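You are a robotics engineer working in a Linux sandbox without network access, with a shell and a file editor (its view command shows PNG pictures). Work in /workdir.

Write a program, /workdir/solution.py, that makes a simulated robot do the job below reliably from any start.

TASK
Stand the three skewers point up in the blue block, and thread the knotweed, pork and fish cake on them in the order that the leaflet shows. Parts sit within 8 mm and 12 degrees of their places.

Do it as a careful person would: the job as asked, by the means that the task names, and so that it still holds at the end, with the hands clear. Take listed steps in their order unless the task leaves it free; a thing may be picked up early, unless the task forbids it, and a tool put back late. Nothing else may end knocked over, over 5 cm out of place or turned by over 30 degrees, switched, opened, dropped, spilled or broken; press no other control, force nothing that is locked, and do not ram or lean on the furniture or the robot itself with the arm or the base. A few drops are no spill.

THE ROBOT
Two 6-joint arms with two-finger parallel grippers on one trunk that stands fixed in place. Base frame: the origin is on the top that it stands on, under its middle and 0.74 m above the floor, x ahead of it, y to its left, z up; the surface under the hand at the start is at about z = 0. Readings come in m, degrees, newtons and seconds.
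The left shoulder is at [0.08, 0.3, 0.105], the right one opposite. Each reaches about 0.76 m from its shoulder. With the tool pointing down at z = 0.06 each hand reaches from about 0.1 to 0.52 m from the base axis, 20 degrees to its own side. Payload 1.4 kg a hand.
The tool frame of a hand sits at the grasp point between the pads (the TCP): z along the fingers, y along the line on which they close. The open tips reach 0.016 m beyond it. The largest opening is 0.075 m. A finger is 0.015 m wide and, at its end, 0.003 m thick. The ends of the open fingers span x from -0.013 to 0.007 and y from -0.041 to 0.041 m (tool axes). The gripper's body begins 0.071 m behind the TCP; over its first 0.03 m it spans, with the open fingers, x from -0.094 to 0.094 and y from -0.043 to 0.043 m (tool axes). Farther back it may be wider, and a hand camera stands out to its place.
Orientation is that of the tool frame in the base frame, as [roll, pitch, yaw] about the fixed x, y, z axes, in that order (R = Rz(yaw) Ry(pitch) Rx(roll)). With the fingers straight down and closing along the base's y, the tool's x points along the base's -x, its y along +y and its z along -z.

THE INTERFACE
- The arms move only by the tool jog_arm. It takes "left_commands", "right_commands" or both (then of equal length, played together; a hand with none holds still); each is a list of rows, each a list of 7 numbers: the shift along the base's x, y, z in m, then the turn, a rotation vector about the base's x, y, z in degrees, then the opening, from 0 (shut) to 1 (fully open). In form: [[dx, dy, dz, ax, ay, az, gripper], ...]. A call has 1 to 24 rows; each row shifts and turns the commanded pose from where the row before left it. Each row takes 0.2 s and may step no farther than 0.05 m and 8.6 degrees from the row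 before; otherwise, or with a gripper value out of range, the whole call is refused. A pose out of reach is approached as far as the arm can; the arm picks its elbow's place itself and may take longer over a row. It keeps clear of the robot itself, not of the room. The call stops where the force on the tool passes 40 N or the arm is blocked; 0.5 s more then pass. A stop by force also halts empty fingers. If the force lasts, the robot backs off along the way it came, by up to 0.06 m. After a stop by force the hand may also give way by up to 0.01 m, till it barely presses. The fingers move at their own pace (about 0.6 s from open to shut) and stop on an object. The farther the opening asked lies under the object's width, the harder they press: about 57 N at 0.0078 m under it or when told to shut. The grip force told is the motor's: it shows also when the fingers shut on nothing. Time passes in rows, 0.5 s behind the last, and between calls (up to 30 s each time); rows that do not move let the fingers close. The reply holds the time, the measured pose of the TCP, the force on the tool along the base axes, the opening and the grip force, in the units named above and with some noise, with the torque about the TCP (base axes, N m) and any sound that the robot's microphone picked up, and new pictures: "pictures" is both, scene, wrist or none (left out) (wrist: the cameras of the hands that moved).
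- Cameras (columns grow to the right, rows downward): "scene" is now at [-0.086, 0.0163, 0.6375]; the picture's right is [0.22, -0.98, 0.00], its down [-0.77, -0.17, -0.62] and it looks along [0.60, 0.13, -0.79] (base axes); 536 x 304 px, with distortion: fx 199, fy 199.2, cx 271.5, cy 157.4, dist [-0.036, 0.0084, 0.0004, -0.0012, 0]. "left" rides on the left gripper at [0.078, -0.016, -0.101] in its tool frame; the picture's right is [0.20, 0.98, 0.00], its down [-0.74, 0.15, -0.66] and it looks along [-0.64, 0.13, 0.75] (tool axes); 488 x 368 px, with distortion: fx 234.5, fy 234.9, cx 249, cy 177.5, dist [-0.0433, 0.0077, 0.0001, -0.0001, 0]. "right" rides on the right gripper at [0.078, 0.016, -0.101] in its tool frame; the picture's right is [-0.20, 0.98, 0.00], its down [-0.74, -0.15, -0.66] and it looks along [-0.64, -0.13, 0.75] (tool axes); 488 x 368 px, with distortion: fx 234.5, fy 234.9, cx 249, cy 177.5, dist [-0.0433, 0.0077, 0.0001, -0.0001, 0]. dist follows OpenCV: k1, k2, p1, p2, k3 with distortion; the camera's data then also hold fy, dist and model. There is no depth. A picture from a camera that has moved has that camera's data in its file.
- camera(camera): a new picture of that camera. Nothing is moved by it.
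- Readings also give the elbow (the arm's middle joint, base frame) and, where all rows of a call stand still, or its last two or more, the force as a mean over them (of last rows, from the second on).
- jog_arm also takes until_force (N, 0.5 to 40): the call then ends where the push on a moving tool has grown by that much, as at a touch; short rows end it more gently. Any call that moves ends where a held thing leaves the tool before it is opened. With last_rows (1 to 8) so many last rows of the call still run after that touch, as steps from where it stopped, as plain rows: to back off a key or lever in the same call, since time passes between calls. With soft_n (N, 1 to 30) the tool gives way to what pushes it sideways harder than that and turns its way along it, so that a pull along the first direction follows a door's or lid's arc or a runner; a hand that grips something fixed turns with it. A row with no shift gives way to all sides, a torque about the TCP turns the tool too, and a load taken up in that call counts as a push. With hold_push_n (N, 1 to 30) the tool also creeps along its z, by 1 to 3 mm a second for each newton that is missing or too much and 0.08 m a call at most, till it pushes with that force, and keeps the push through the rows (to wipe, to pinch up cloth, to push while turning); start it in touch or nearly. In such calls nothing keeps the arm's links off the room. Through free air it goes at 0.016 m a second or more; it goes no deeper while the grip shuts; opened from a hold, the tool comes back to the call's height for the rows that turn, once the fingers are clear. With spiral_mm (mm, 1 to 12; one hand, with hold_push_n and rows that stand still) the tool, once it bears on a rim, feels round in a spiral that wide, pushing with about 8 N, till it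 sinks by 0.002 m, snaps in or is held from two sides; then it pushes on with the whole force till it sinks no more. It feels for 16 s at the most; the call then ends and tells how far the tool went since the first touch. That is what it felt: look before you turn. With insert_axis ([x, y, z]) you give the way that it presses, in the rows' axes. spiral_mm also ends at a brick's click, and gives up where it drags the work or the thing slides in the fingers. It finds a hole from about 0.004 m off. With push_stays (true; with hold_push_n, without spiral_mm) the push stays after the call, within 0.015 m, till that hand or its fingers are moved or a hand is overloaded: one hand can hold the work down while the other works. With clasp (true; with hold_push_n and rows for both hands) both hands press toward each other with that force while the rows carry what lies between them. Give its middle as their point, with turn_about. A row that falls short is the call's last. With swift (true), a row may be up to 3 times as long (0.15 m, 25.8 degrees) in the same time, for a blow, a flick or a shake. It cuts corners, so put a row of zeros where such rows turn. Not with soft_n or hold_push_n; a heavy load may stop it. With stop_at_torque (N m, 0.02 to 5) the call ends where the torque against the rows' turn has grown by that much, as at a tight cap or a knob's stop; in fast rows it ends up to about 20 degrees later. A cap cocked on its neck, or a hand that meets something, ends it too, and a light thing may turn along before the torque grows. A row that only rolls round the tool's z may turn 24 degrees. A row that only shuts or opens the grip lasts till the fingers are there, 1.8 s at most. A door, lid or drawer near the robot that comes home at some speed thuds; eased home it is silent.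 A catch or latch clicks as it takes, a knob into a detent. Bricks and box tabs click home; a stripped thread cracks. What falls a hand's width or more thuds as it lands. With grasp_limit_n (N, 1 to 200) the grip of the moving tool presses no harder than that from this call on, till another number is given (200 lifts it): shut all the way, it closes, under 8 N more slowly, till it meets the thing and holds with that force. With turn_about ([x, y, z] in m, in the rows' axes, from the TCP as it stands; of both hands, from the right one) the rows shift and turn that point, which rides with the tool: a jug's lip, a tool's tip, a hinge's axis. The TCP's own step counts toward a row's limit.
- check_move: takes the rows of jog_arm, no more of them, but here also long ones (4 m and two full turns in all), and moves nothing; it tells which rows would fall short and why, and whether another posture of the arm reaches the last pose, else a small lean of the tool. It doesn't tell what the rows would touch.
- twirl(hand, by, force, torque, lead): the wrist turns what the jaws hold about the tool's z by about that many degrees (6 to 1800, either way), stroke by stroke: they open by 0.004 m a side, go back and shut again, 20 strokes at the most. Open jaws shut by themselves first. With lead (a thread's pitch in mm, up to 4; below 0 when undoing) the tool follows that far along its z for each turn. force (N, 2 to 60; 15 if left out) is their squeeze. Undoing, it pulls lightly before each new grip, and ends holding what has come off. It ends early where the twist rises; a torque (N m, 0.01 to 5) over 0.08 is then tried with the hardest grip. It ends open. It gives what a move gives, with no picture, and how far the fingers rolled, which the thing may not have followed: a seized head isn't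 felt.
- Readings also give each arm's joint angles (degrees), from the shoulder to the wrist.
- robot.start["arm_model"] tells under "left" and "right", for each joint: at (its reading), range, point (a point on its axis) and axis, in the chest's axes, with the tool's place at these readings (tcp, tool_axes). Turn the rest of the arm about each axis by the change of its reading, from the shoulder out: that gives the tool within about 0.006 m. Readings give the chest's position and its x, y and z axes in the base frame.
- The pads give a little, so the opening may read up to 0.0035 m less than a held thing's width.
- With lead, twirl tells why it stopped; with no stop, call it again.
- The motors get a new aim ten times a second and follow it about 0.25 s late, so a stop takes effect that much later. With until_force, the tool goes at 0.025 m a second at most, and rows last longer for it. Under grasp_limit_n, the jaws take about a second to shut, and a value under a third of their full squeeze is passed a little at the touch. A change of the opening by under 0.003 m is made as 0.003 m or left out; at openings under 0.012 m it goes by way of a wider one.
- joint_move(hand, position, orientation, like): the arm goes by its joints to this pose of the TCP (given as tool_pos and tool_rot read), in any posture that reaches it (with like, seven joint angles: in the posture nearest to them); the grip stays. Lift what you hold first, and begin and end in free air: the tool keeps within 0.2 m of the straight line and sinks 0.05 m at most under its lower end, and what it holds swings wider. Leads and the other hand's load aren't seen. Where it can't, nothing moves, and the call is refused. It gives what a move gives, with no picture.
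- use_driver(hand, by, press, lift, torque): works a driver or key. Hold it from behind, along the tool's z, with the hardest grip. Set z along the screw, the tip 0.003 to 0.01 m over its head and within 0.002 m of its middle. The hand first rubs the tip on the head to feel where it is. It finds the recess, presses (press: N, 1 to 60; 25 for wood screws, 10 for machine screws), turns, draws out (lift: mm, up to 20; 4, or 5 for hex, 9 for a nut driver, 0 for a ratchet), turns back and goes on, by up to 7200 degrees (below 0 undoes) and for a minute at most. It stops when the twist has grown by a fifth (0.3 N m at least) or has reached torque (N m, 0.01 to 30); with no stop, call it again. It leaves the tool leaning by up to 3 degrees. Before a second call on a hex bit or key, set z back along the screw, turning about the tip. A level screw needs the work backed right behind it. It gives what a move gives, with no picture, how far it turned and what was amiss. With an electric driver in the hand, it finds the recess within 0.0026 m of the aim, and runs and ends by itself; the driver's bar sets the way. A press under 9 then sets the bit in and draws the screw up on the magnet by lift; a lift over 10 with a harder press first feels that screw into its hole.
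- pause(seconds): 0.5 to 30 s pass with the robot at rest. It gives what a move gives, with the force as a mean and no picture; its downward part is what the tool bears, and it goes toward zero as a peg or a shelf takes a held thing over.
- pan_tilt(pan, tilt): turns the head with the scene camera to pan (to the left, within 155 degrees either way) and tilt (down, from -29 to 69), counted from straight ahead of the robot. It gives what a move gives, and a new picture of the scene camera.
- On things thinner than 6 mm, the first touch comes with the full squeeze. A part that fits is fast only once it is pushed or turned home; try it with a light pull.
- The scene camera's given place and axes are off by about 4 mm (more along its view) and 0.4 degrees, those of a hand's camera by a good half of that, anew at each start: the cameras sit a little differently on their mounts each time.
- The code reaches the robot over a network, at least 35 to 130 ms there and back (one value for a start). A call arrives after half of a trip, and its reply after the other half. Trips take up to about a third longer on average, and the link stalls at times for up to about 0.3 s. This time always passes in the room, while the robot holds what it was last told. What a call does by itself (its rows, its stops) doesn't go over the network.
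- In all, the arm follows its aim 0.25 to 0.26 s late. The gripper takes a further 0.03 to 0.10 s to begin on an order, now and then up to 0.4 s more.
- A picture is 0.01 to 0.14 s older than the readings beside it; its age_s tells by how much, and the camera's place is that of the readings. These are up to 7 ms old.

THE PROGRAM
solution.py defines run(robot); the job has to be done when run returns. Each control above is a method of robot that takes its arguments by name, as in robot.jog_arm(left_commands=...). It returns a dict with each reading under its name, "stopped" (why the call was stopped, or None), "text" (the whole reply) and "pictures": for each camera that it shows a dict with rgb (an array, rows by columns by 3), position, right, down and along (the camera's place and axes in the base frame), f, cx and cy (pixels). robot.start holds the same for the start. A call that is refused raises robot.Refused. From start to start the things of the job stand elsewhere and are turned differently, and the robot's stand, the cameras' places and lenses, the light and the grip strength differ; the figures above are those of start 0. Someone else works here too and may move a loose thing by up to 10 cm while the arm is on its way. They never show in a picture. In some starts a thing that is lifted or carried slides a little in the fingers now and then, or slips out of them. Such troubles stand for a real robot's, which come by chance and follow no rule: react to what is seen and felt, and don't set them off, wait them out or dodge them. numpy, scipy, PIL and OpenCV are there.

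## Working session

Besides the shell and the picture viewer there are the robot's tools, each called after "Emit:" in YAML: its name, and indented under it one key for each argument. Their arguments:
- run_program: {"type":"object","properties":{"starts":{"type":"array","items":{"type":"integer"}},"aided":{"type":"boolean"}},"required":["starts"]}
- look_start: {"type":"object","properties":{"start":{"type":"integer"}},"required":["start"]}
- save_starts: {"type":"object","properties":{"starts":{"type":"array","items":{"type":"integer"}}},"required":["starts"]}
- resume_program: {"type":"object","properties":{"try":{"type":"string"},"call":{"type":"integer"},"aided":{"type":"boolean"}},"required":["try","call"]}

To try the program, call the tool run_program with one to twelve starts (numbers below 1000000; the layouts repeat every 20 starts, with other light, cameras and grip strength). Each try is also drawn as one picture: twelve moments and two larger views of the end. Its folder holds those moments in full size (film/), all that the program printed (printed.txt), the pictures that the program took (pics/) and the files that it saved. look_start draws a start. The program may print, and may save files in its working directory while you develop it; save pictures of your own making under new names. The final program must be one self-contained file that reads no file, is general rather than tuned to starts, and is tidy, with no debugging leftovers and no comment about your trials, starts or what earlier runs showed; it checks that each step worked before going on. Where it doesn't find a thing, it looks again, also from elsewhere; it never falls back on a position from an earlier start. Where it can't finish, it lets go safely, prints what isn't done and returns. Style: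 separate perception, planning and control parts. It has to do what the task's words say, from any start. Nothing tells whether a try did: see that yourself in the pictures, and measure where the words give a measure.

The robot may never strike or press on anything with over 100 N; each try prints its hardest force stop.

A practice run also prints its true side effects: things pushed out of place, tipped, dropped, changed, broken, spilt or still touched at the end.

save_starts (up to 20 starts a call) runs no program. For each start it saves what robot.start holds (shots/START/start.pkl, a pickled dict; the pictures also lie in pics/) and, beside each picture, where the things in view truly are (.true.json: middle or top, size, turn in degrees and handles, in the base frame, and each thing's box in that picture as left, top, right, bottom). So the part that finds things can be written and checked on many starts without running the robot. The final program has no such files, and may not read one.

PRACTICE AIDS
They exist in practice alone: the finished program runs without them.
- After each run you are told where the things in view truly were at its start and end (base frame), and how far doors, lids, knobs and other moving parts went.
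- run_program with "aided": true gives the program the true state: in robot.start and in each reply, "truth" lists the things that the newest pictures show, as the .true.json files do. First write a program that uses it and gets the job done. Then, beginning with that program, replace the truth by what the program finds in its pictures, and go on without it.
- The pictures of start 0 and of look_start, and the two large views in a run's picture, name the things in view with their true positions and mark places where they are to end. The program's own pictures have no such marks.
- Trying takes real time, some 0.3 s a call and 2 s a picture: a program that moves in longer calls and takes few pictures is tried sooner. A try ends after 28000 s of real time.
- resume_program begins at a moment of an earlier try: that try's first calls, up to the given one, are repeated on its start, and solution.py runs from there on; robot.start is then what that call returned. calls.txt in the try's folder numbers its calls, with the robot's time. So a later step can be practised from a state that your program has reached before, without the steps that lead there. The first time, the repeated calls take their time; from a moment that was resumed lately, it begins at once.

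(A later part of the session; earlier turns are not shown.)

```bash
cd /workdir; sed -n '520,600p' dev/src/10_vision.py; cat dev/src/05_body.py; cat dev/src/20_world.py
```

```text
            q, play, reading = picture.posture
            pose, effect[:, part] = self.models[picture.camera].camera(
                q, play, inverse(reading) @ picture.given)
        return pose, effect

    def equations(self, picture, found, noise):
        """A picture's normal equations, over the unknowns and then its own jitter."""
        pose, effect = self.predict(picture)
        jitter = self.sights[picture][1]
        picture.pose = nudged(pose, jitter)
        size = len(self.state)
        matrix = np.diag(np.r_[np.zeros(size), picture.jitter ** -2])
        vector = np.r_[np.zeros(size), jitter * picture.jitter ** -2]
        for kind, edges in found.items():
            box = self.pose(kind)
            distances, points, gradients = edges.misfit(picture, box)
            own = -np.c_[np.cross(points - picture.eye, gradients), gradients]
            rows = np.c_[own @ effect, own]
            rows[:, self.PART[kind]] = np.c_[gradients[:, :2],
                                             np.cross(points - box[:3, 3], gradients)[:, 2]]
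            weights = edges.weights / (noise ** 2 + distances ** 2)
            matrix += rows.T @ (rows * weights[:, None])
            vector += rows.T @ (weights * distances)
        return matrix, vector

    def solve(self, noise=0.6, rounds=2):
        size, trust = len(self.state), np.linalg.inv(self.prior_spread)
        for _ in range(rounds):
            matrix, vector, rests = trust.copy(), trust @ (self.state - self.prior), []
            for picture, (found, _) in self.sights.items():
                m, v = self.equations(picture, found, noise)
                rest = np.linalg.solve(m[size:, size:], np.c_[m[size:, :size], v[size:]])
                matrix += m[:size, :size] - m[:size, size:] @ rest[:, :-1]
                vector += v[:size] - m[:size, size:] @ rest[:, -1]
                rests.append(rest)
            self.spread = np.linalg.inv(matrix)
            step = -self.spread @ vector
            self.state += step
            for (picture, (_, jitter)), rest in zip(self.sights.items(), rests):
                jitter -= rest @ np.r_[step, 1]
                picture.pose = nudged(self.predict(picture)[0], jitter)

    def lock_on(self, picture):
        """Where the boxes seem to stand, searched as far as the estimate leaves them open."""
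        effect, poses = self.predict(picture)[1], {}
        for kind, solid in BOXES.items():
            box = poses[kind] = self.pose(kind)
            relative = -effect
            relative[3:] -= np.cross(effect[:3].T, box[:3, 3] - picture.eye).T
            relative[[3, 4, 2], self.PART[kind]] = np.eye(3)
            spread = np.linalg.cholesky(relative @ self.spread @ relative.T + np.diag(picture.jitter ** 2))
            if length(spread[3:].ravel()) > 0.002:
                poses[kind] = nudged(box, search(
                    lambda twists, gap: solid.contrast(picture, nudged(box, twists), gap)[0],
                    spread, (7, 5, 4, 3, 2), 200))
        return poses

    def add(self, picture, hiding):
        """Takes a picture in, with the spheres that may hide parts of the boxes in it."""
        before = self.state.copy(), self.spread.copy()
        poses, found = self.lock_on(picture), {}
        self.sights[picture] = found, np.zeros(6)
        for kind, solid in BOXES.items():
            match, seen = solid.contrast(picture, poses[kind][None], 3)
            if seen > 0.2 and match > 0.25 * seen:
                found[kind] = solid.edges(picture, poses[kind], 5)
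        for noise in (20, 4, 1.5):
            self.solve(noise, 1)
        picture.hide_behind(hiding())
        for reach in (4, 2.5, 2):
            found.update({kind: BOXES[kind].edges(picture, self.pose(kind), reach) for kind in found})
            self.solve(max(reach / 4, 0.6))
        astray = [kind for kind, solid in BOXES.items()
                  if is_elsewhere(picture, solid, self.state[self.PART[kind]])]
        if astray:
            del self.sights[picture]
            self.state[:], self.spread = before
            picture.pose = self.predict(picture)[0]
        return astray

def filled(low, high, radius):
    """Spheres (x, y, z, radius) that fill a box."""
    rows = [np.linspace(a + radius, b - radius, int(max(b - a - radius, 0) / (1.4 * radius)) + 1)
            if b - a > 2.4 * radius else [(a + b) / 2] for a, b in zip(low, high)]
    return np.stack(grid(*rows, [radius]), -1)


def rod(start, end, radius, count):
    """Spheres along one line or many."""
    shares = np.linspace(0, 1, count)[:, None]
    centres = np.multiply(1 - shares, np.expand_dims(start, -2)) + shares * np.expand_dims(end, -2)
    return np.concatenate([centres, np.full(centres.shape[:-1] + (1,), radius)], -1)


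def carried(pose, spheres):
    centres = apply(pose, spheres[:, :3])
    return np.concatenate([centres, np.broadcast_to(spheres[:, 3:], centres[..., :1].shape)], -1)


@functools.lru_cache(maxsize=64)
def hand_spheres(side, opening):
    """The fingers, the gripper's body and the camera, in tool axes."""
    finger, z = [], FINGER[0, 0]
    while z > FINGER[-1, 0] + 0.02:
        thickness = np.interp(-z, -FINGER[:, 0], FINGER[:, 2])
        radius = max(0.6 * thickness, 0.002)
        far = np.interp(radius - z, -FINGER[:, 0], FINGER[:, 1])
        finger.append(filled((far, opening / 2, z - 2 * radius),
                             (FINGER_FRONT, opening / 2 + 2 * radius, z), radius))
        z -= 1.4 * radius
    finger = np.vstack(finger)
    camera = (0.084, -0.016 * OUTWARD[side], -0.107)
    root = filled((-0.095, opening / 2 + 0.008, -0.072), (0.006, opening / 2 + 0.028, -0.05), 0.01)
    finger = np.vstack([finger, root])
    return np.vstack([finger, finger * [1, -1, 1, 1],
                      filled((-0.095, -0.047, -0.095), (0.004, 0.047, -0.063), 0.015),
                      rod((-0.044, 0, -0.1), (-0.044, 0, -0.18), 0.032, 5),
                      rod((0, 0, -0.107), camera, 0.007, 8), rod(camera, camera, 0.02, 1)])


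def link_spheres(points):
    """The upper arm, forearm and wrist, from the points on the joints' axes."""
    shoulder, elbow, pitch, yaw = (points[..., i, :] for i in range(1, 5))
    bracket = elbow + 0.055 * unit(np.cross(np.cross(pitch - elbow, UP), pitch - elbow))
    return np.concatenate([rod((shoulder + elbow) / 2, elbow, 0.045, 4),
                           rod(bracket, pitch, 0.045, 7), rod(pitch, yaw, 0.04, 3)], -2)
HEAP_KINDS = ("knotweed", "pork")
GOOD_MATCH, POOR_MATCH = 0.48, 0.3


@dataclass(eq=False)
class Thing:
    """A skewer or a ring, with its pose on what carries it: the table, a box or a hand.

    In a hand, seat is its pose as the fingers took it, and source the tool's pose then.
    """
    kind: str
    on: str
    local: np.ndarray
    match: float = 1.0
    seat: np.ndarray = None
    source: np.ndarray = None

    def extent(self):
        """The two ends of its axis in its own frame, and a radius that holds it."""
        if self.kind == "skewer":
            return np.outer([0, SKEWER_LENGTH + 0.003], UP), 0.0035
        radius, height = RING_SIZE[self.kind]
        return np.outer([-height / 2, height / 2], UP), radius


@dataclass(eq=False)
class Stack:
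    """A slot of the block: what the leaflet wants on it, and what is there."""
    wanted: list
    skewer: Thing = None
    rings: list = field(default_factory=list)

    def top(self):
        """How far up the skewer, from its foot, the next ring will rest."""
        return (BOX_SIZE["block"][2] - SLOT_FLOOR["block"]
                + sum(RING_SIZE[ring.kind][1] for ring in self.rings))


def in_slot(box, index, height=None):
    """The two poses on a box that a skewer can have in a slot, or with its foot at a height."""
    quarter = np.pi / 2 * (box == "holder")
    spots = on_table((index - 1) * SLOT_PITCH[box], 0, quarter + np.array([0, np.pi]))
    return shifted(spots, UP * (SLOT_FLOOR[box] if height is None else height))


def seated(kind, local):
    """A thing's pose in the tool frame once the pads have squared it up between them."""
    axis, across = unit(local[:3, 2] * [1, 0, 1]), np.array([0.0, 1, 0])
    if kind != "skewer":
        return frame(np.c_[np.cross(across, axis), across, axis], local[:3, 3] * [1, 0, 1])
    pad = frame(origin=apply(local, UP * apply(inverse(local), PAD)))
    twist = np.r_[np.cross(local[:3, 2], axis), -pad[1, 3] * across]
    return nudged(pad, twist) @ inverse(pad) @ local


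class World:
    """What is known of the table, kept up to date from pictures."""

    def __init__(self, hands):
        self.hands = hands
        self.survey = Survey({side: hand.model for side, hand in hands.items()})
        self.card, self.trays, self.things, self.stacks = None, {}, [], []

    # The books

    def other(self, hand):
        return self.hands[SIDES[1 - SIDES.index(hand.side)]]

    def carrier(self, name):
        if name in SIDES:
            return self.hands[name].pose
        return self.survey.pose(name) if name in BOXES else np.eye(4)

    def pose(self, thing):
        return self.carrier(thing.on) @ thing.local

    def put(self, thing, on, pose):
        thing.on, thing.local = on, inverse(self.carrier(on)) @ pose

    def held(self, hand):
        return next((thing for thing in self.things if thing.on == hand.side), None)

    def loose(self, *kinds):
        return [t for t in self.things if t.kind in kinds and t.on in ("table", "holder")]

    def supply(self, kind):
        """The loose rings of a kind that are still needed, the surest first."""
        needed = sum(stack.wanted[len(stack.rings):].count(kind) for stack in self.stacks)
        return sorted(self.loose(kind), key=lambda ring: -ring.match)[:needed]

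    def free_slots(self, box):
        taken = [t.local[0, 3] for t in self.things if t.kind == "skewer" and t.on == box]
        return [i for i in range(3) if all(abs(x - (i - 1) * SLOT_PITCH[box]) > 0.02 for x in taken)]

    def ground(self):
        """Points on which a loose ring could rest: the table and the tops of the boxes."""
        spots = np.stack(grid(np.arange(0, 0.55, 0.003), np.arange(-0.62, 0.62, 0.003), [FLOOR]), -1)
        for kind, (x, y, z) in BOX_SIZE.items():
            outside = (abs(apply(inverse(self.carrier(kind)), spots)[:, :2]) - [x / 2, y / 2]).max(1)
            spots[outside < 0, 2] = z
            spots = spots[(outside < -0.002) | (outside > 0.007)]
        for thing in self.things:
            if thing.on in BOXES:
                spots = spots[length(spots[:, :2] - self.pose(thing)[:2, 3]) > 0.013]
        return spots

    # What hides what

    def thing_spheres(self, without=()):
        """The leaflet, the boxes and the rings, as far as they hide what is behind them."""
        width, height = CARD_SIZE
        sheet = filled((-width / 2, -0.01, -0.03), (width / 2, height, 0), 0.016)
        found = [carried(self.card @ CARD_FACE, sheet)]
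        for kind, (x, y, z) in BOX_SIZE.items():
            box = filled((-x / 2, -y / 2, 0), (x / 2, y / 2, z), 0.012)
            found.append(carried(self.carrier(kind), box))
        for thing in self.things:
            if thing.kind != "skewer" and thing.on not in without:
                ends, radius = thing.extent()
                found.append(rod(*apply(self.pose(thing), ends / 4), radius, 2))
        return np.vstack(found)

    def placed_spheres(self):
        """All of each thing that is in a hand or on a box, so that it is not found once more."""
        found = [np.zeros((0, 4))]
        for thing in self.things:
            if thing.on != "table":
                ends, radius = thing.extent()
                count = int(length(ends[1] - ends[0]) / radius) + 2
                found.append(rod(*apply(self.pose(thing), 0.9 * ends), 1.1 * radius, count))
        return np.vstack(found)

    def robot_spheres(self, without=None):
        found = []
        for hand in self.hands.values():
            if hand is not without:
                tool, points, _ = hand.model.forward(hand.q, hand.play)
                found.append(carried(tool, hand_spheres(hand.side, round(hand.opening, 3))))
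                found.append(link_spheres(points))
        return np.vstack(found)

    def spheres(self, without=None):
        return np.vstack([self.robot_spheres(without), self.thing_spheres()])

    # The large things

    def picture(self, camera, data):
        hand = self.hands.get(camera)
        picture = Picture(camera, data, hand and (hand.q, hand.play, hand.reading))
        picture.pose = self.survey.predict(picture)[0]
        picture.hide_behind(self.robot_spheres())
        return picture

    def track(self, picture):
        """Takes a picture into the survey; gives the boxes that are not where they were."""
        astray = self.survey.add(picture, self.spheres)
        picture.hide_behind(self.spheres())
        return astray

    def find_box(self, picture, kind):
        """Looks all over the table for a box; tells whether it had moved."""
        place, match = find_on_table(picture, BOXES[kind], np.arange(0, np.pi, 10 * DEG))
        if match < 0.25:
            raise Setback(f"the {kind} is not in sight")
        known = place_of(self.carrier(kind))
        place[2] = known[2] + wrap(place[2] - known[2], np.pi)
        if length((place - known) * [1, 1, 0.1]) > 0.008:
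            self.survey.loosen(kind, 0.5 * Survey.UNKNOWN_PLACE, place)
            return True
        self.survey.loosen(kind, 0.2 * Survey.UNKNOWN_PLACE)
        return False

    def find_card(self, picture):
        place, match = find_on_table(picture, BLUE_PRINT, DEG * np.arange(-32, 33, 4))
        if match < 0.15:
            raise Setback("the leaflet is not in sight")
        if self.card is None or length(place[:2] - self.card[:2, 3]) > 0.015:
            self.card = on_table(*place)

    def read_card(self, picture):
        """Betters the leaflet's place from a near picture, and reads it."""
        picture.hide_behind(self.robot_spheres())
        place, match = refine_place([picture], BLUE_PRINT, place_of(self.card),
                                    [0.012, 0.012, 3 * DEG], (8, 6, 4, 3, 2, 1.5, 1.5))
        if match > 0.2:
            self.card = on_table(*place)
        return read_leaflet(picture, self.card)

    def holder_has_risen(self, picture, rise):
        """Whether the holder fits a picture better raised by a shift than where it stood."""
        stays, risen = (
            fit([picture], BOXES["holder"], pose, pose, doubt, (6, 4, 3, 2))[1]
            for pose, doubt in ((self.carrier("holder"), [0, 0, DEG, 0.002, 0.002, 0]),
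                                (shifted(self.carrier("holder"), rise), [2 * DEG] * 3 + [0.002] * 3)))
        return risen > stays + 0.05

    # The small things

    def note_rings(self, picture):
        """Brings the loose rings up to date with a picture."""
        picture.hide_behind(np.vstack([self.spheres(), self.placed_spheres()]))
        unseen = self.loose(*RING_SIZE)
        for pose, match, kind in find_rings(picture, self.ground()):
            ring = next((r for r in unseen if length((r.local - pose)[:3, 3]) < 0.01), None)
            if match > GOOD_MATCH and ring is None:
                self.things.append(Thing(kind, "table", pose, match))
            elif match > GOOD_MATCH:
                unseen.remove(ring)
                alike = kind == ring.kind and is_standing(pose) == is_standing(ring.local)
                if alike or match > refine_ring(picture, ring.kind, ring.local)[1] + 0.08:
                    ring.kind, ring.local, ring.match = kind, pose, (match + ring.match) / 2
        for ring in unseen:
            if picture.is_near(ring.local[:3, 3]) and SOLIDS[ring.kind].share_seen(picture, ring.local) > 0.9:
                ring.match = min(ring.match, refine_ring(picture, ring.kind, ring.local)[1])
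                if ring.match < POOR_MATCH:
                    self.things.remove(ring)

    def lying_skewer(self, picture):
        """A skewer that lies about in a picture, or None."""
        picture.hide_behind(np.vstack([self.spheres(), self.placed_spheres()]))
        pose, match = find_lying_skewer(picture)
        return Thing("skewer", "table", pose) if match > 0.4 else None

    def note_lying(self, pictures, skewer, doubt):
        """Betters the pose of a lying skewer, which may point either way; gives the match."""
        middle = frame(origin=UP * SKEWER_LENGTH / 2)
        centre, solid = skewer.local @ middle, SOLIDS["skewer"]
        spread = doubt * np.array([8 * DEG, 2 * DEG, 10 * DEG, 0.002, 0.008, 0.008])
        fits = []
        for spin in (0, np.pi):
            pose = centre @ frame(turn([0, spin, 0])) @ inverse(middle)
            pose = fit(pictures, solid, pose, centre, spread, (6, 5, 4, 3, 3, 2, 2))[0]
            fits.append(fit(pictures, solid, pose, centre, 0.3 * spread))
        skewer.local, match = max(fits, key=lambda entry: entry[1])
        return match

    def note_standing(self, pictures, skewer):
        """Betters how a skewer leans in its slot; gives the match."""
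        index = round(skewer.local[0, 3] / SLOT_PITCH[skewer.on]) + 1
        upright = frame(turn(heading(skewer.local[:3, 0]) * UP), in_slot(skewer.on, index)[0, :3, 3])
        start = self.carrier(skewer.on) @ nudged(upright, 0.7 * twist_between(upright, skewer.local))
        low = next((stack.top() for stack in self.stacks if stack.skewer is skewer), 0.03)
        pose, match = fit(pictures, Skewer(low + 0.002), start, frame(origin=apply(start, 0.015 * UP)),
                          [1.3 * DEG, 1.3 * DEG, 0, 0.0004, 0.0004, 0.0007])
        if match > POOR_MATCH:
            self.put(skewer, skewer.on, pose)
        return match

    def note_held(self, pictures, hand):
        """Betters how a thing sits in the fingers, where it may have slid; gives the match.

        The first picture is that of the hand's own camera.
        """
        thing, tool = self.held(hand), pictures[0].pose @ inverse(hand.model.lens(hand.lens))
        if thing.kind == "skewer":
            solid, pivot, twirl = SOLIDS["skewer"], tool @ frame(origin=PAD), 2 * DEG
        else:
            solid, twirl = Ring(thing.kind, hand.opening + 0.0007), 0.7 * DEG
            pivot = tool @ frame(origin=thing.seat[:3, 3])
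        doubt = np.array([0.7 * DEG, 2.2 * DEG, twirl, 0.0015, 0.0006, 0.0015])
        pose, match = fit(pictures, solid, tool @ thing.seat, pivot, doubt)
        if match < 0.7:
            slid = fit(pictures, solid, pose, pivot, doubt * [2, 5, 2, 3, 1.5, 4], (5, 4, 3, 3, 2, 2))[0]
            slid, better = fit(pictures, solid, slid, pivot, doubt)
            if better > max(match + 0.08, 0.4):
                pose, match, thing.seat = slid, better, seated(thing.kind, inverse(tool) @ slid)
        if match > POOR_MATCH:
            self.put(thing, hand.side, pose)
        return match

    def note_threaded(self, pictures, stack, least):
        """Books the next ring of a stack if the pictures show it there; gives the match."""
        kind = stack.wanted[len(stack.rings)]
        pose = self.pose(stack.skewer) @ frame(origin=UP * (stack.top() + RING_SIZE[kind][1] / 2))
        pose, match = fit(pictures, SOLIDS[kind], pose, pose, [DEG, DEG, 0, 0.0015, 0.0015, 0.0007],
                          (2, 1.5, 1, 1))
        if match > least:
            stack.rings.append(Thing(kind, "block", inverse(self.carrier("block")) @ pose))
            self.things.append(stack.rings[-1])
        return match
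```

```bash
cd /workdir; cat dev/src/30_plan.py dev/src/40_hand.py
```

```text
# =========================================================================================
# Planning
# =========================================================================================

SKEWER_OPENING = 0.026
RING_RELEASE = 0.01
RING_LIFT = 0.045


@dataclass
class Obstacle:
    """A prism about its pose's origin: half sizes, widened in x and y by a rounding."""
    pose: np.ndarray
    half: np.ndarray
    rounding: float = 0.0

    def distance(self, points):
        local = abs((points - self.pose[:3, 3]) @ self.pose[:3, :3]) - self.half
        x, y, z = np.moveaxis(local, -1, 0)
        flat = np.hypot(np.maximum(x, 0), np.maximum(y, 0)) + np.minimum(np.maximum(x, y), 0)
        flat -= self.rounding
        return np.hypot(np.maximum(flat, 0), np.maximum(z, 0)) + np.minimum(np.maximum(flat, z), 0)


def cuboid(pose, low, high):
    low, high = np.array(low, float), np.array(high, float)
    return Obstacle(pose @ frame(origin=(low + high) / 2), (high - low) / 2)


def cylinder(start, end, radius):
    start, end = np.array(start, float), np.array(end, float)
    return Obstacle(along(end - start, (start + end) / 2), UP * length(end - start) / 2, radius)


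def arm_obstacles(hand, posture, opening):
    """An arm in a posture, for the other one to keep clear of."""
    tool, points, _ = hand.model.forward(posture)
    tips, roots = opening / 2 + 0.012, max(opening / 2 + 0.028, 0.05)
    bones = (points[1:3], link_spheres(points)[[4, 10], :3], points[3:5])
    return [cuboid(tool, (-0.04, -tips, -0.02), (0.008, tips, 0.018)),
            cuboid(tool, (-0.1, -roots, -0.12), (0.008, roots, -0.02)),
            cuboid(tool, (0, -0.04, -0.13), (0.105, 0.04, -0.085)),
            cylinder(*apply(tool, [(-0.044, 0, -0.1), (-0.044, 0, -0.21)]), 0.04),
            *(cylinder(a + 0.04 * unit(a - b), b + 0.04 * unit(b - a), 0.05) for a, b in bones)]


def fixed_obstacles(world):
    """The table, the head's post, the bounds of the working area and all large things."""
    room, card = np.eye(4), world.card
    trays = list(world.trays.values())
    left, right = (max([0.49] + [way * tray[1, 3] + 0.25 for tray in trays]) for way in (1, -1))
    top = 0 if len(trays) == len(HEAP_KINDS) else 0.028
    found = [cuboid(room, (-1, -1, -1), (1, 1, top)), cylinder((0, 0, 0), (0, 0, 0.7), 0.055),
             cuboid(room, (-1, left, 0), (1, 1, 1)), cuboid(room, (-1, -1, 0), (1, -right, 1)),
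             cuboid(room, (card[0, 3] + 0.22, -1, 0), (1, 1, 1)),
             cuboid(card @ CARD_FACE, (-CARD_SIZE[0] / 2 - 0.005, 0, -0.04),
                    (CARD_SIZE[0] / 2 + 0.005, CARD_SIZE[1], 0.006))]
    for kind, (x, y, z) in BOX_SIZE.items():
        found.append(cuboid(world.carrier(kind), (-x / 2, -y / 2, 0), (x / 2, y / 2, z)))
    for tray, quarter in itertools.product(trays, range(4)):
        x, y = np.roll(TRAY_SIZE[:2], quarter) / 2
        found.append(cuboid(tray @ on_table(0, 0, quarter * np.pi / 2), (x - 0.01, -y, 0),
                            (x, y, TRAY_SIZE[2])))
    return found


def obstacles(world, skip=()):
    """All but the robot and what it holds."""
    found = fixed_obstacles(world)
    for thing in world.things:
        if thing.on not in SIDES and thing not in skip:
            ends, radius = thing.extent()
            found.append(cylinder(*apply(world.pose(thing), ends), radius))
    return found


class Space:
    """The free space of one arm, with its fingers at an opening and perhaps a load in them."""

    FAR = 0.05
    REACH = np.array([0.4, 0.4, 0.35, 0.2, 0.18, 0.1])

    def __init__(self, hand, obstacles, opening, load=None):
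        self.model, self.obstacles = hand.model, obstacles
        self.spheres = hand_spheres(hand.side, round(opening, 3))
        if load is not None:
            self.spheres = np.vstack([self.spheres, load])

    def clearance(self, postures):
        """The least gap to any obstacle for each posture; below 0 where it is out of reach."""
        gaps = np.where(self.model.room(postures) > 3 * DEG, self.FAR, -1.0)
        usable = np.flatnonzero(gaps > 0)
        tool, points, _ = self.model.forward(postures[usable])
        for spheres in (carried(tool, self.spheres), link_spheres(points)):
            low = (spheres[..., :3] - spheres[..., 3:]).min(1, initial=9)
            high = (spheres[..., :3] + spheres[..., 3:]).max(1, initial=-9)
            for thing in self.obstacles:
                extent = abs(thing.pose[:3, :3]) @ (thing.half + [thing.rounding, thing.rounding, 0])
                apart = np.maximum(low - thing.pose[:3, 3], thing.pose[:3, 3] - high) - extent
                near = length(np.maximum(apart, 0)) < gaps[usable]
                near &= gaps[usable] > -0.005
                if near.any():
                    found = (thing.distance(spheres[near, :, :3]) - spheres[near, :, 3]).min(1)
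                    gaps[usable[near]] = np.minimum(gaps[usable[near]], found)
        return gaps

    def gaps(self, poses):
        return self.clearance(self.model.backward(poses))

    def gaps_above(self, poses, heights):
        """The least gap for each pose, raised by each of the heights in turn."""
        least = np.full(len(poses), self.FAR)
        for height in heights:
            open_ = least > 0
            least[open_] = np.minimum(least[open_], self.gaps(shifted(poses[open_], UP * height)))
        return least

    @classmethod
    def span(cls, a, b):
        return length((a - b) * cls.REACH)

    def route(self, start, goal, margin):
        """A short chain of postures from start to goal that keeps a margin, less near its ends."""
        ends = np.array([start, goal])
        tight = self.clearance(ends) - 0.003

        def free(postures):
            near_ends = (tight + 0.12 * self.span(postures[:, None], ends)).min(1)
            return self.clearance(postures) >= np.minimum(margin, near_ends)

        def passable(a, b):
            shares = np.linspace(0, 1, int(self.span(a, b) / 0.012) + 2)[1:, None]
            return all(free(a + (b - a) * shares[i::3]).all() for i in (1, 0, 2))

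        if passable(start, goal):
            return ends
        random = np.random.default_rng(0)
        shares = np.clip(random.uniform(-0.3, 1.3, (700, 1)), 0, 1)
        scatter = random.standard_normal((700, 6)) * random.uniform(0.015, 0.13, (700, 1))
        nodes = start + (goal - start) * shares + scatter / np.maximum(self.REACH, 0.25)
        nodes = np.vstack([ends, nodes[free(nodes)][:200]])
        spans = self.span(nodes[:, None], nodes)
        queue, parents = [(0.0, 0.0, 0, 0)], {}
        for _ in range(4000):
            if not queue or 1 in parents:
                break
            _, cost, node, parent = heapq.heappop(queue)
            if node not in parents and (node == 0 or passable(nodes[parent], nodes[node])):
                parents[node] = parent
                for other in set(range(len(nodes))) - set(parents):
                    further = cost + spans[node, other] + 0.02
                    heapq.heappush(queue, (further + 1.5 * spans[other, 1], further, other, node))
        if 1 not in parents:
            raise Setback("there is no free way for the arm")
        chain = [1]
        while chain[-1]:
            chain.append(parents[chain[-1]])
        return nodes[chain[::-1]]


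def transit_space(world, hand, extra=()):
    """The space in which an arm travels: with its load, and with the other arm where it is."""
    other, held, load = world.other(hand), world.held(hand), None
    if held:
        ends, radius = held.extent()
        load = rod(*apply(held.local, ends), radius, int(length(ends[1] - ends[0]) / 0.008) + 1)
    around = obstacles(world) + arm_obstacles(other, other.q, other.opening) + list(extra)
    return Space(hand, around, max(hand.opening, hand.jaws), load)


def strain(hand, poses):
    """A small cost for postures near the joints' limits or far from the present one."""
    postures = np.nan_to_num(hand.model.backward(poses))
    return 0.006 * ramp(-hand.model.room(postures), -20 * DEG, 0) + 0.004 * Space.span(postures, hand.q)


def rest_pose(world, hand):
    """A pose high over the arm's own side, clear of the middle of the table."""
    way = OUTWARD[hand.side]
    x, y, z, azimuth = grid([0.24, 0.28], [0.31, 0.35, 0.39], [0.21, 0.25, 0.29], DEG * np.arange(0, 31, 10))
    poses = tool_pose(np.c_[x, way * y, z], way * azimuth, 15 * DEG + 3.5 * (z - 0.19))
    return poses[(transit_space(world, hand).gaps(poses) + 0.03 * y - 0.02 * z).argmax()]


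def viewpoints(world, hand, target, distances, margin, gazes=(0.3,), extra=()):
    """Free tool poses that show a point to the hand's camera; also the camera's places.

    A gaze is the angle from the tool's z, toward the fingers, at which the point is seen.
    """
    outward = heading(target - hand.model.chain.points[0])
    azimuth, tilt, roll, distance, gaze = grid(
        outward + DEG * np.arange(-90, 91, 15), DEG * np.arange(-10, 61, 10),
        DEG * np.arange(-60, 61, 30), distances, gazes)
    poses = tool_pose(target, azimuth, tilt, roll)
    seen_at = hand.lens[:3, 3] + distance[:, None] * np.c_[-np.sin(gaze), 0 * gaze, np.cos(gaze)]
    poses = shifted(poses, -np.einsum("kij,kj->ki", poses[:, :3, :3], seen_at))
    poses = poses[transit_space(world, hand, extra).gaps(poses) >= margin]
    if not len(poses):
        raise Setback("there is no free place to look from")
    return poses, apply(poses, hand.lens[:3, 3])


def share_in_sight(eyes, points, spheres):
    """For each eye, the share of the points that no sphere hides."""
    shares = np.zeros(len(eyes))
    for point in points:
        offsets, rays = spheres[:, :3] - point, unit(eyes - point)
        ahead = rays @ offsets.T
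        cut = (offsets ** 2).sum(1) - ahead ** 2 < spheres[:, 3] ** 2
        shares += ~(cut & (ahead > spheres[:, 3]) & (ahead < length(eyes - point)[:, None])).any(1)
    return shares / len(points)


def plan_view(world, hand, points, distance, direction, tried=()):
    """A pose that shows some points, along a direction if it can, unlike the tried eyes."""
    target = np.mean(points, 0)
    poses, eyes = viewpoints(world, hand, target, distance * np.array([0.85, 1, 1.2]), 0.025, (0.3, 0.45))
    rating = unit(target - eyes) @ unit(direction) - abs(length(target - eyes) / distance - 1)
    rating += 2 * hand.sight.shows(apply(inverse(poses @ hand.lens), points), 10).mean(1)
    rating += share_in_sight(eyes, points, world.spheres(hand)) - 20 * strain(hand, poses)
    for eye in tried:
        rating -= ramp(-length(eyes - eye), -0.12, 0)
    return poses[rating.argmax()]


def plan_watch(world, hand, worker_poses, points):
    """A pose from which one hand's camera sees the other's work from the side."""
    worker = world.other(hand)
    postures, opening = worker.model.backward(worker_poses), worker.opening + 0.02
    extra = [part for q in postures for part in arm_obstacles(worker, q, opening)]
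    target = np.mean(points, 0)
    poses, eyes = viewpoints(world, hand, target, [0.18, 0.22, 0.27], 0.022, (0.35, 0.55), extra)
    hiding = np.vstack([carried(worker_poses[0], hand_spheres(worker.side, round(worker.opening, 3))),
                        world.thing_spheres(SIDES)])
    sight = unit(target - eyes)
    own = unit((target - apply(worker_poses[0], worker.lens[:3, 3])) * [1, 1, 0])
    across = abs(np.cross(unit(sight * [1, 1, 0]), own)[:, 2])
    rating = 2 * share_in_sight(eyes, points, hiding) + 1.5 * np.minimum(across, 0.85)
    rating -= 3 * length(target - eyes) + 1.5 * abs(sight[:, 2] + 0.5) + 50 * strain(hand, poses)
    return poses[rating.argmax()]


@dataclass
class Pick:
    """How to take a thing: the tool's pose in its frame, the opening and the height to come from."""
    rating: float
    hand: "Hand"
    thing: Thing
    grasp: np.ndarray
    opening: float
    lift: float


def best_of(options, complaint):
    options = [option for option in options if option.rating > -0.5]
    if not options:
        raise Setback(complaint)
    return max(options, key=lambda option: option.rating)


def slot_poses(world, box, index, height):
    """The two poses that a skewer can have in or over a slot, with its foot at a height."""
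    quarter = np.pi / 2 * (box == "holder")
    spots = on_table((index - 1) * SLOT_PITCH[box], 0, quarter + np.array([0, np.pi]))
    return shifted(world.carrier(box) @ spots, UP * height)


def planting_gaps(world, hand, skewer, box, index, grasps):
    """For each grasp and each of a slot's two poses, the least gap on the way in and out."""
    poses = (slot_poses(world, box, index, SLOT_FLOOR[box]) @ grasps[:, None]).reshape(-1, 4, 4)
    around = obstacles(world, [skewer])
    gaps = [Space(hand, around, opening).gaps_above(poses, heights)
            for opening, heights in ((SKEWER_OPENING, (0, 0.075)), (0.004, (0, 0.03)))]
    return np.minimum(*gaps).reshape(-1, 2), strain(hand, poses).reshape(-1, 2)


def plan_skewer_pick(world, slots):
    """The best way to take a skewer from the holder so that it can go into one of the slots."""
    azimuth, tilt, depth = grid(DEG * np.arange(0, 360, 15), DEG * np.arange(5, 46, 10), [0.025, 0.04])
    grasps = tool_pose(np.outer(SKEWER_LENGTH - depth, UP), azimuth, tilt) @ frame(origin=-PAD * [1, 0, 0])
    options = []
    for hand in world.hands.values():
        gaps, strains = zip(*(planting_gaps(world, hand, None, "block", i, grasps) for i in slots))
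        putting = np.where(np.array(gaps) > 0.004, np.minimum(gaps, 0.015) - strains, -1).max((0, 2))
        for skewer in world.loose("skewer"):
            poses, around = world.pose(skewer) @ grasps, obstacles(world, [skewer])
            gaps = np.minimum(Space(hand, around, SKEWER_OPENING).gaps_above(poses, (0, 0.07)),
                              Space(hand, around, 0.004).gaps_above(poses, (0, 0.03)))
            rating = np.where(gaps > 0.004, np.minimum(gaps, 0.015) - strain(hand, poses), -1)
            rating += putting + 0.1 * depth - 0.005 * abs(tilt - 15 * DEG)
            best = rating.argmax()
            options.append(Pick(rating[best], hand, skewer, grasps[best], SKEWER_OPENING, depth[best] + 0.035))
    return best_of(options, "no skewer can be taken for a free slot")


def plan_planting(world, hand, skewer, box, slots):
    """The slot for a held skewer, and which of its two poses to use."""
    gaps, strains = np.concatenate(
        [planting_gaps(world, hand, skewer, box, i, inverse(skewer.local)[None]) for i in slots], 1)
    if gaps.max() < 0.002:
        raise Setback("the skewer cannot go into a slot as it is held")
    slot, way = np.unravel_index((np.minimum(gaps, 0.012) - strains).argmax(), gaps.shape)
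    return slots[slot], way


@dataclass
class Threading:
    """Tool poses that hold a ring just over a skewer's point and as far down it as is free."""
    rating: float
    over: np.ndarray
    down: np.ndarray


def plan_threading(world, hand, stack, kind, grasp):
    radius, height = RING_SIZE[kind]
    skewer = world.pose(stack.skewer)
    levels = np.linspace(SKEWER_LENGTH + height / 2 + 0.01, stack.top() + height / 2 + 0.002, 20)
    now = inverse(skewer) @ hand.pose @ inverse(grasp)
    spin, flip = grid(heading(now[:3, 0]) + DEG * np.arange(0, 360, 12), [0, np.pi])
    poses = skewer @ on_table(0, 0, spin) @ frame(turn(np.outer(flip, [1, 0, 0]))) @ grasp
    space = Space(hand, obstacles(world), 2 * radius + RING_RELEASE)
    poses = poses[space.gaps_above(shifted(poses, skewer[:3, 2] * levels[0]), (0, 0.015)) > 0.006]
    if not len(poses):
        return Threading(-1, None, None)
    ways = shifted(poses[:, None], np.outer(levels, skewer[:3, 2]))
    gaps = np.minimum.accumulate(space.gaps(ways.reshape(-1, 4, 4)).reshape(len(poses), -1), 1)
    reached = (gaps > 0.004).sum(1) - 1
    rating = -0.15 * (levels[reached] - levels[-1]) - strain(hand, ways[:, 0])
    rating += 0.5 * np.minimum(gaps[np.arange(len(poses)), reached // 2], 0.01)
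    rating -= levels[reached] > max(SKEWER_LENGTH - height, levels[-1] + 0.01)
    best = rating.argmax()
    return Threading(rating[best], ways[best, 0], ways[best, reached[best]])


def ring_grasps(pose):
    """For each way of holding a ring that stands or lies, the tool poses that give it."""
    standing = abs(pose[2, 2]) > 0.7
    azimuths = DEG * np.arange(0, 360, 10) if standing else heading(pose[:3, 2]) + np.array([0, np.pi])
    grip = pose[:3, 3] + UP * (0.004 if standing else 0.002)
    for tilt in (10, 20, 30) if standing else (-25, -15, -5, 5):
        yield (standing, tilt), tool_pose(grip, azimuths, tilt * DEG) @ frame(origin=-PAD)


def plan_ring_pick(world, stack, kind):
    """The best way to take a ring of a kind so that it can be threaded on a stack."""
    options, threadings = [], {}
    for hand, ring in itertools.product(world.hands.values(), world.supply(kind)):
        pose = world.pose(ring)
        around = obstacles(world, [ring])[1:] + [cuboid(np.eye(4), (-1, -1, -1), (1, 1, -0.004))]
        for (style, poses), slack in itertools.product(ring_grasps(pose), (0.012, 0.007)):
            opening = 2 * RING_SIZE[kind][0] + slack
            gaps = Space(hand, around, opening).gaps_above(poses, (0, 0.015, RING_LIFT))
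            rating = np.where(gaps > 0, np.minimum(gaps, 0.005) + slack / 3 - strain(hand, poses), -1)
            grasp = inverse(pose) @ poses[rating.argmax()]
            if rating.max() > -0.5:
                if (hand, style) not in threadings:
                    threadings[hand, style] = plan_threading(world, hand, stack, kind, grasp).rating
                total = rating.max() + threadings[hand, style] + 0.01 * style[0]
                total += 0.01 * np.clip(OUTWARD[hand.side] * pose[1, 3] / 0.1, -1, 0)
                options.append(Pick(total, hand, ring, grasp, opening, RING_LIFT))
    return best_of(options, f"no {kind} can be taken for its skewer")
# =========================================================================================
# Control
# =========================================================================================

class Link:
    """The robot's calls, and the latest of each reading."""

    def __init__(self, robot):
        self.robot, self.readings = robot, dict(robot.start)

    def call(self, name, **arguments):
        try:
            reply = getattr(self.robot, name)(**arguments)
        except self.robot.Refused as refusal:
            raise Setback(f"the robot refused a call: {refusal}") from refusal
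        self.readings.update(reply)
        return reply


class Hand:
    """Moves one arm. Poses given to it are true ones, as far as its model knows them."""

    def __init__(self, link, side):
        self.link, self.side = link, side
        self.model = ArmModel(Chain(link.readings["arm_model"][side], link.readings["chest position"]))
        self.sight = Picture(side, link.readings["pictures"][side])
        self.sight.hide_behind(carried(self.reading, hand_spheres(side, FULL_OPENING)))
        self.lens = inverse(self.reading) @ self.sight.given
        self.jaws, self.play, self.resting = FULL_OPENING, np.zeros(6), False

    def read(self, name):
        return self.link.readings[f"{self.side}_{name}"]

    @property
    def reading(self):
        rotation = Rotation.from_euler("xyz", self.read("tool_rot"), degrees=True)
        return frame(rotation.as_matrix(), self.read("tool_pos"))

    @property
    def q(self):
        """The joint angles, from the tool's pose where that agrees: it is read more finely."""
        coarse = np.radians(self.read("joint angles"))[Chain.JOINTS]
        fine = self.model.chain.backward(self.reading)
        return fine if abs(fine - coarse).max() < 3 * DEG else coarse

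    @property
    def pose(self):
        return self.model.forward(self.q, self.play)[0]

    @property
    def opening(self):
        return self.read("opening")

    def send(self, twists, passed=(), **options):
        """Plays rows of twists; gives why the arm stopped early, or None."""
        start, stopped = self.q, None
        rows = [[*map(float, twist[3:]), *map(float, np.degrees(twist[:3])),
                 float(np.clip(self.jaws / FULL_OPENING, 0, 1))] for twist in twists]
        while rows and not stopped:
            stopped = self.link.call("jog_arm", **{f"{self.side}_commands": rows[:24]}, **options)["stopped"]
            rows = rows[24:]
        end = self.q
        self.play = np.clip(self.play + (end - start) / (0.1 * DEG), -1, 1)
        for posture in passed:
            self.play = np.where(abs(end - posture) > 0.6 * DEG, np.sign(end - posture), self.play)
        return stopped

    def follow(self, postures, pace, **options):
        """Moves on through postures, by about pace metres a row, easing off toward the end."""
        self.resting = False
        postures = np.vstack([self.q, postures])
        dense = np.vstack([np.linspace(a, b, int(abs(b - a).max() / (2 * DEG)) + 2)
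                           for a, b in zip(postures, postures[1:])])
        poses = self.model.chain.forward(dense)[0]
        twists = np.array([twist_between(a, b) for a, b in zip(poses, poses[1:])])
        effort = np.r_[0, np.cumsum(np.maximum(length(twists[:, 3:]), 0.22 * length(twists[:, :3])))]
        steps = np.r_[np.ones(int(effort[-1] / pace)), 0.7, 0.3]
        marks = np.r_[0, np.cumsum(steps)] / steps.sum() * effort[-1]
        passed = np.stack([np.interp(marks, effort, angles) for angles in dense.T], -1)
        poses = self.model.chain.forward(passed)[0]
        return self.send([twist_between(a, b) for a, b in zip(poses, poses[1:])], passed, **options)

    def slide(self, goal, pace=0.01, **options):
        """Moves straight to a pose; gives why the arm stopped early, or None."""
        postures = self.model.backward(straight(self.pose, goal, 0.01)[1:], self.play)
        if not np.isfinite(postures).all():
            raise Setback("a pose is out of the arm's reach")
        return self.follow(postures, pace, **options)

    def settle(self, goal, point=(0, 0, 0), within=0.0007, tries=4):
        """Corrects the arm until a point, in tool axes, is where the goal pose has it."""
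        for _ in range(tries):
            if length(apply(goal, point) - apply(self.pose, point)) < within:
                break
            self.slide(goal)

    def set_jaws(self, opening, **options):
        self.jaws = opening
        return self.send(np.zeros((2, 6)), **options)

    def feel_for_hole(self):
        self.send(np.zeros((4, 6)), hold_push_n=5, spiral_mm=4, insert_axis=[0, 0, -1])

    def expect_free(self, stopped):
        if stopped:
            raise Setback(f"the {self.side} arm was {stopped}")
```

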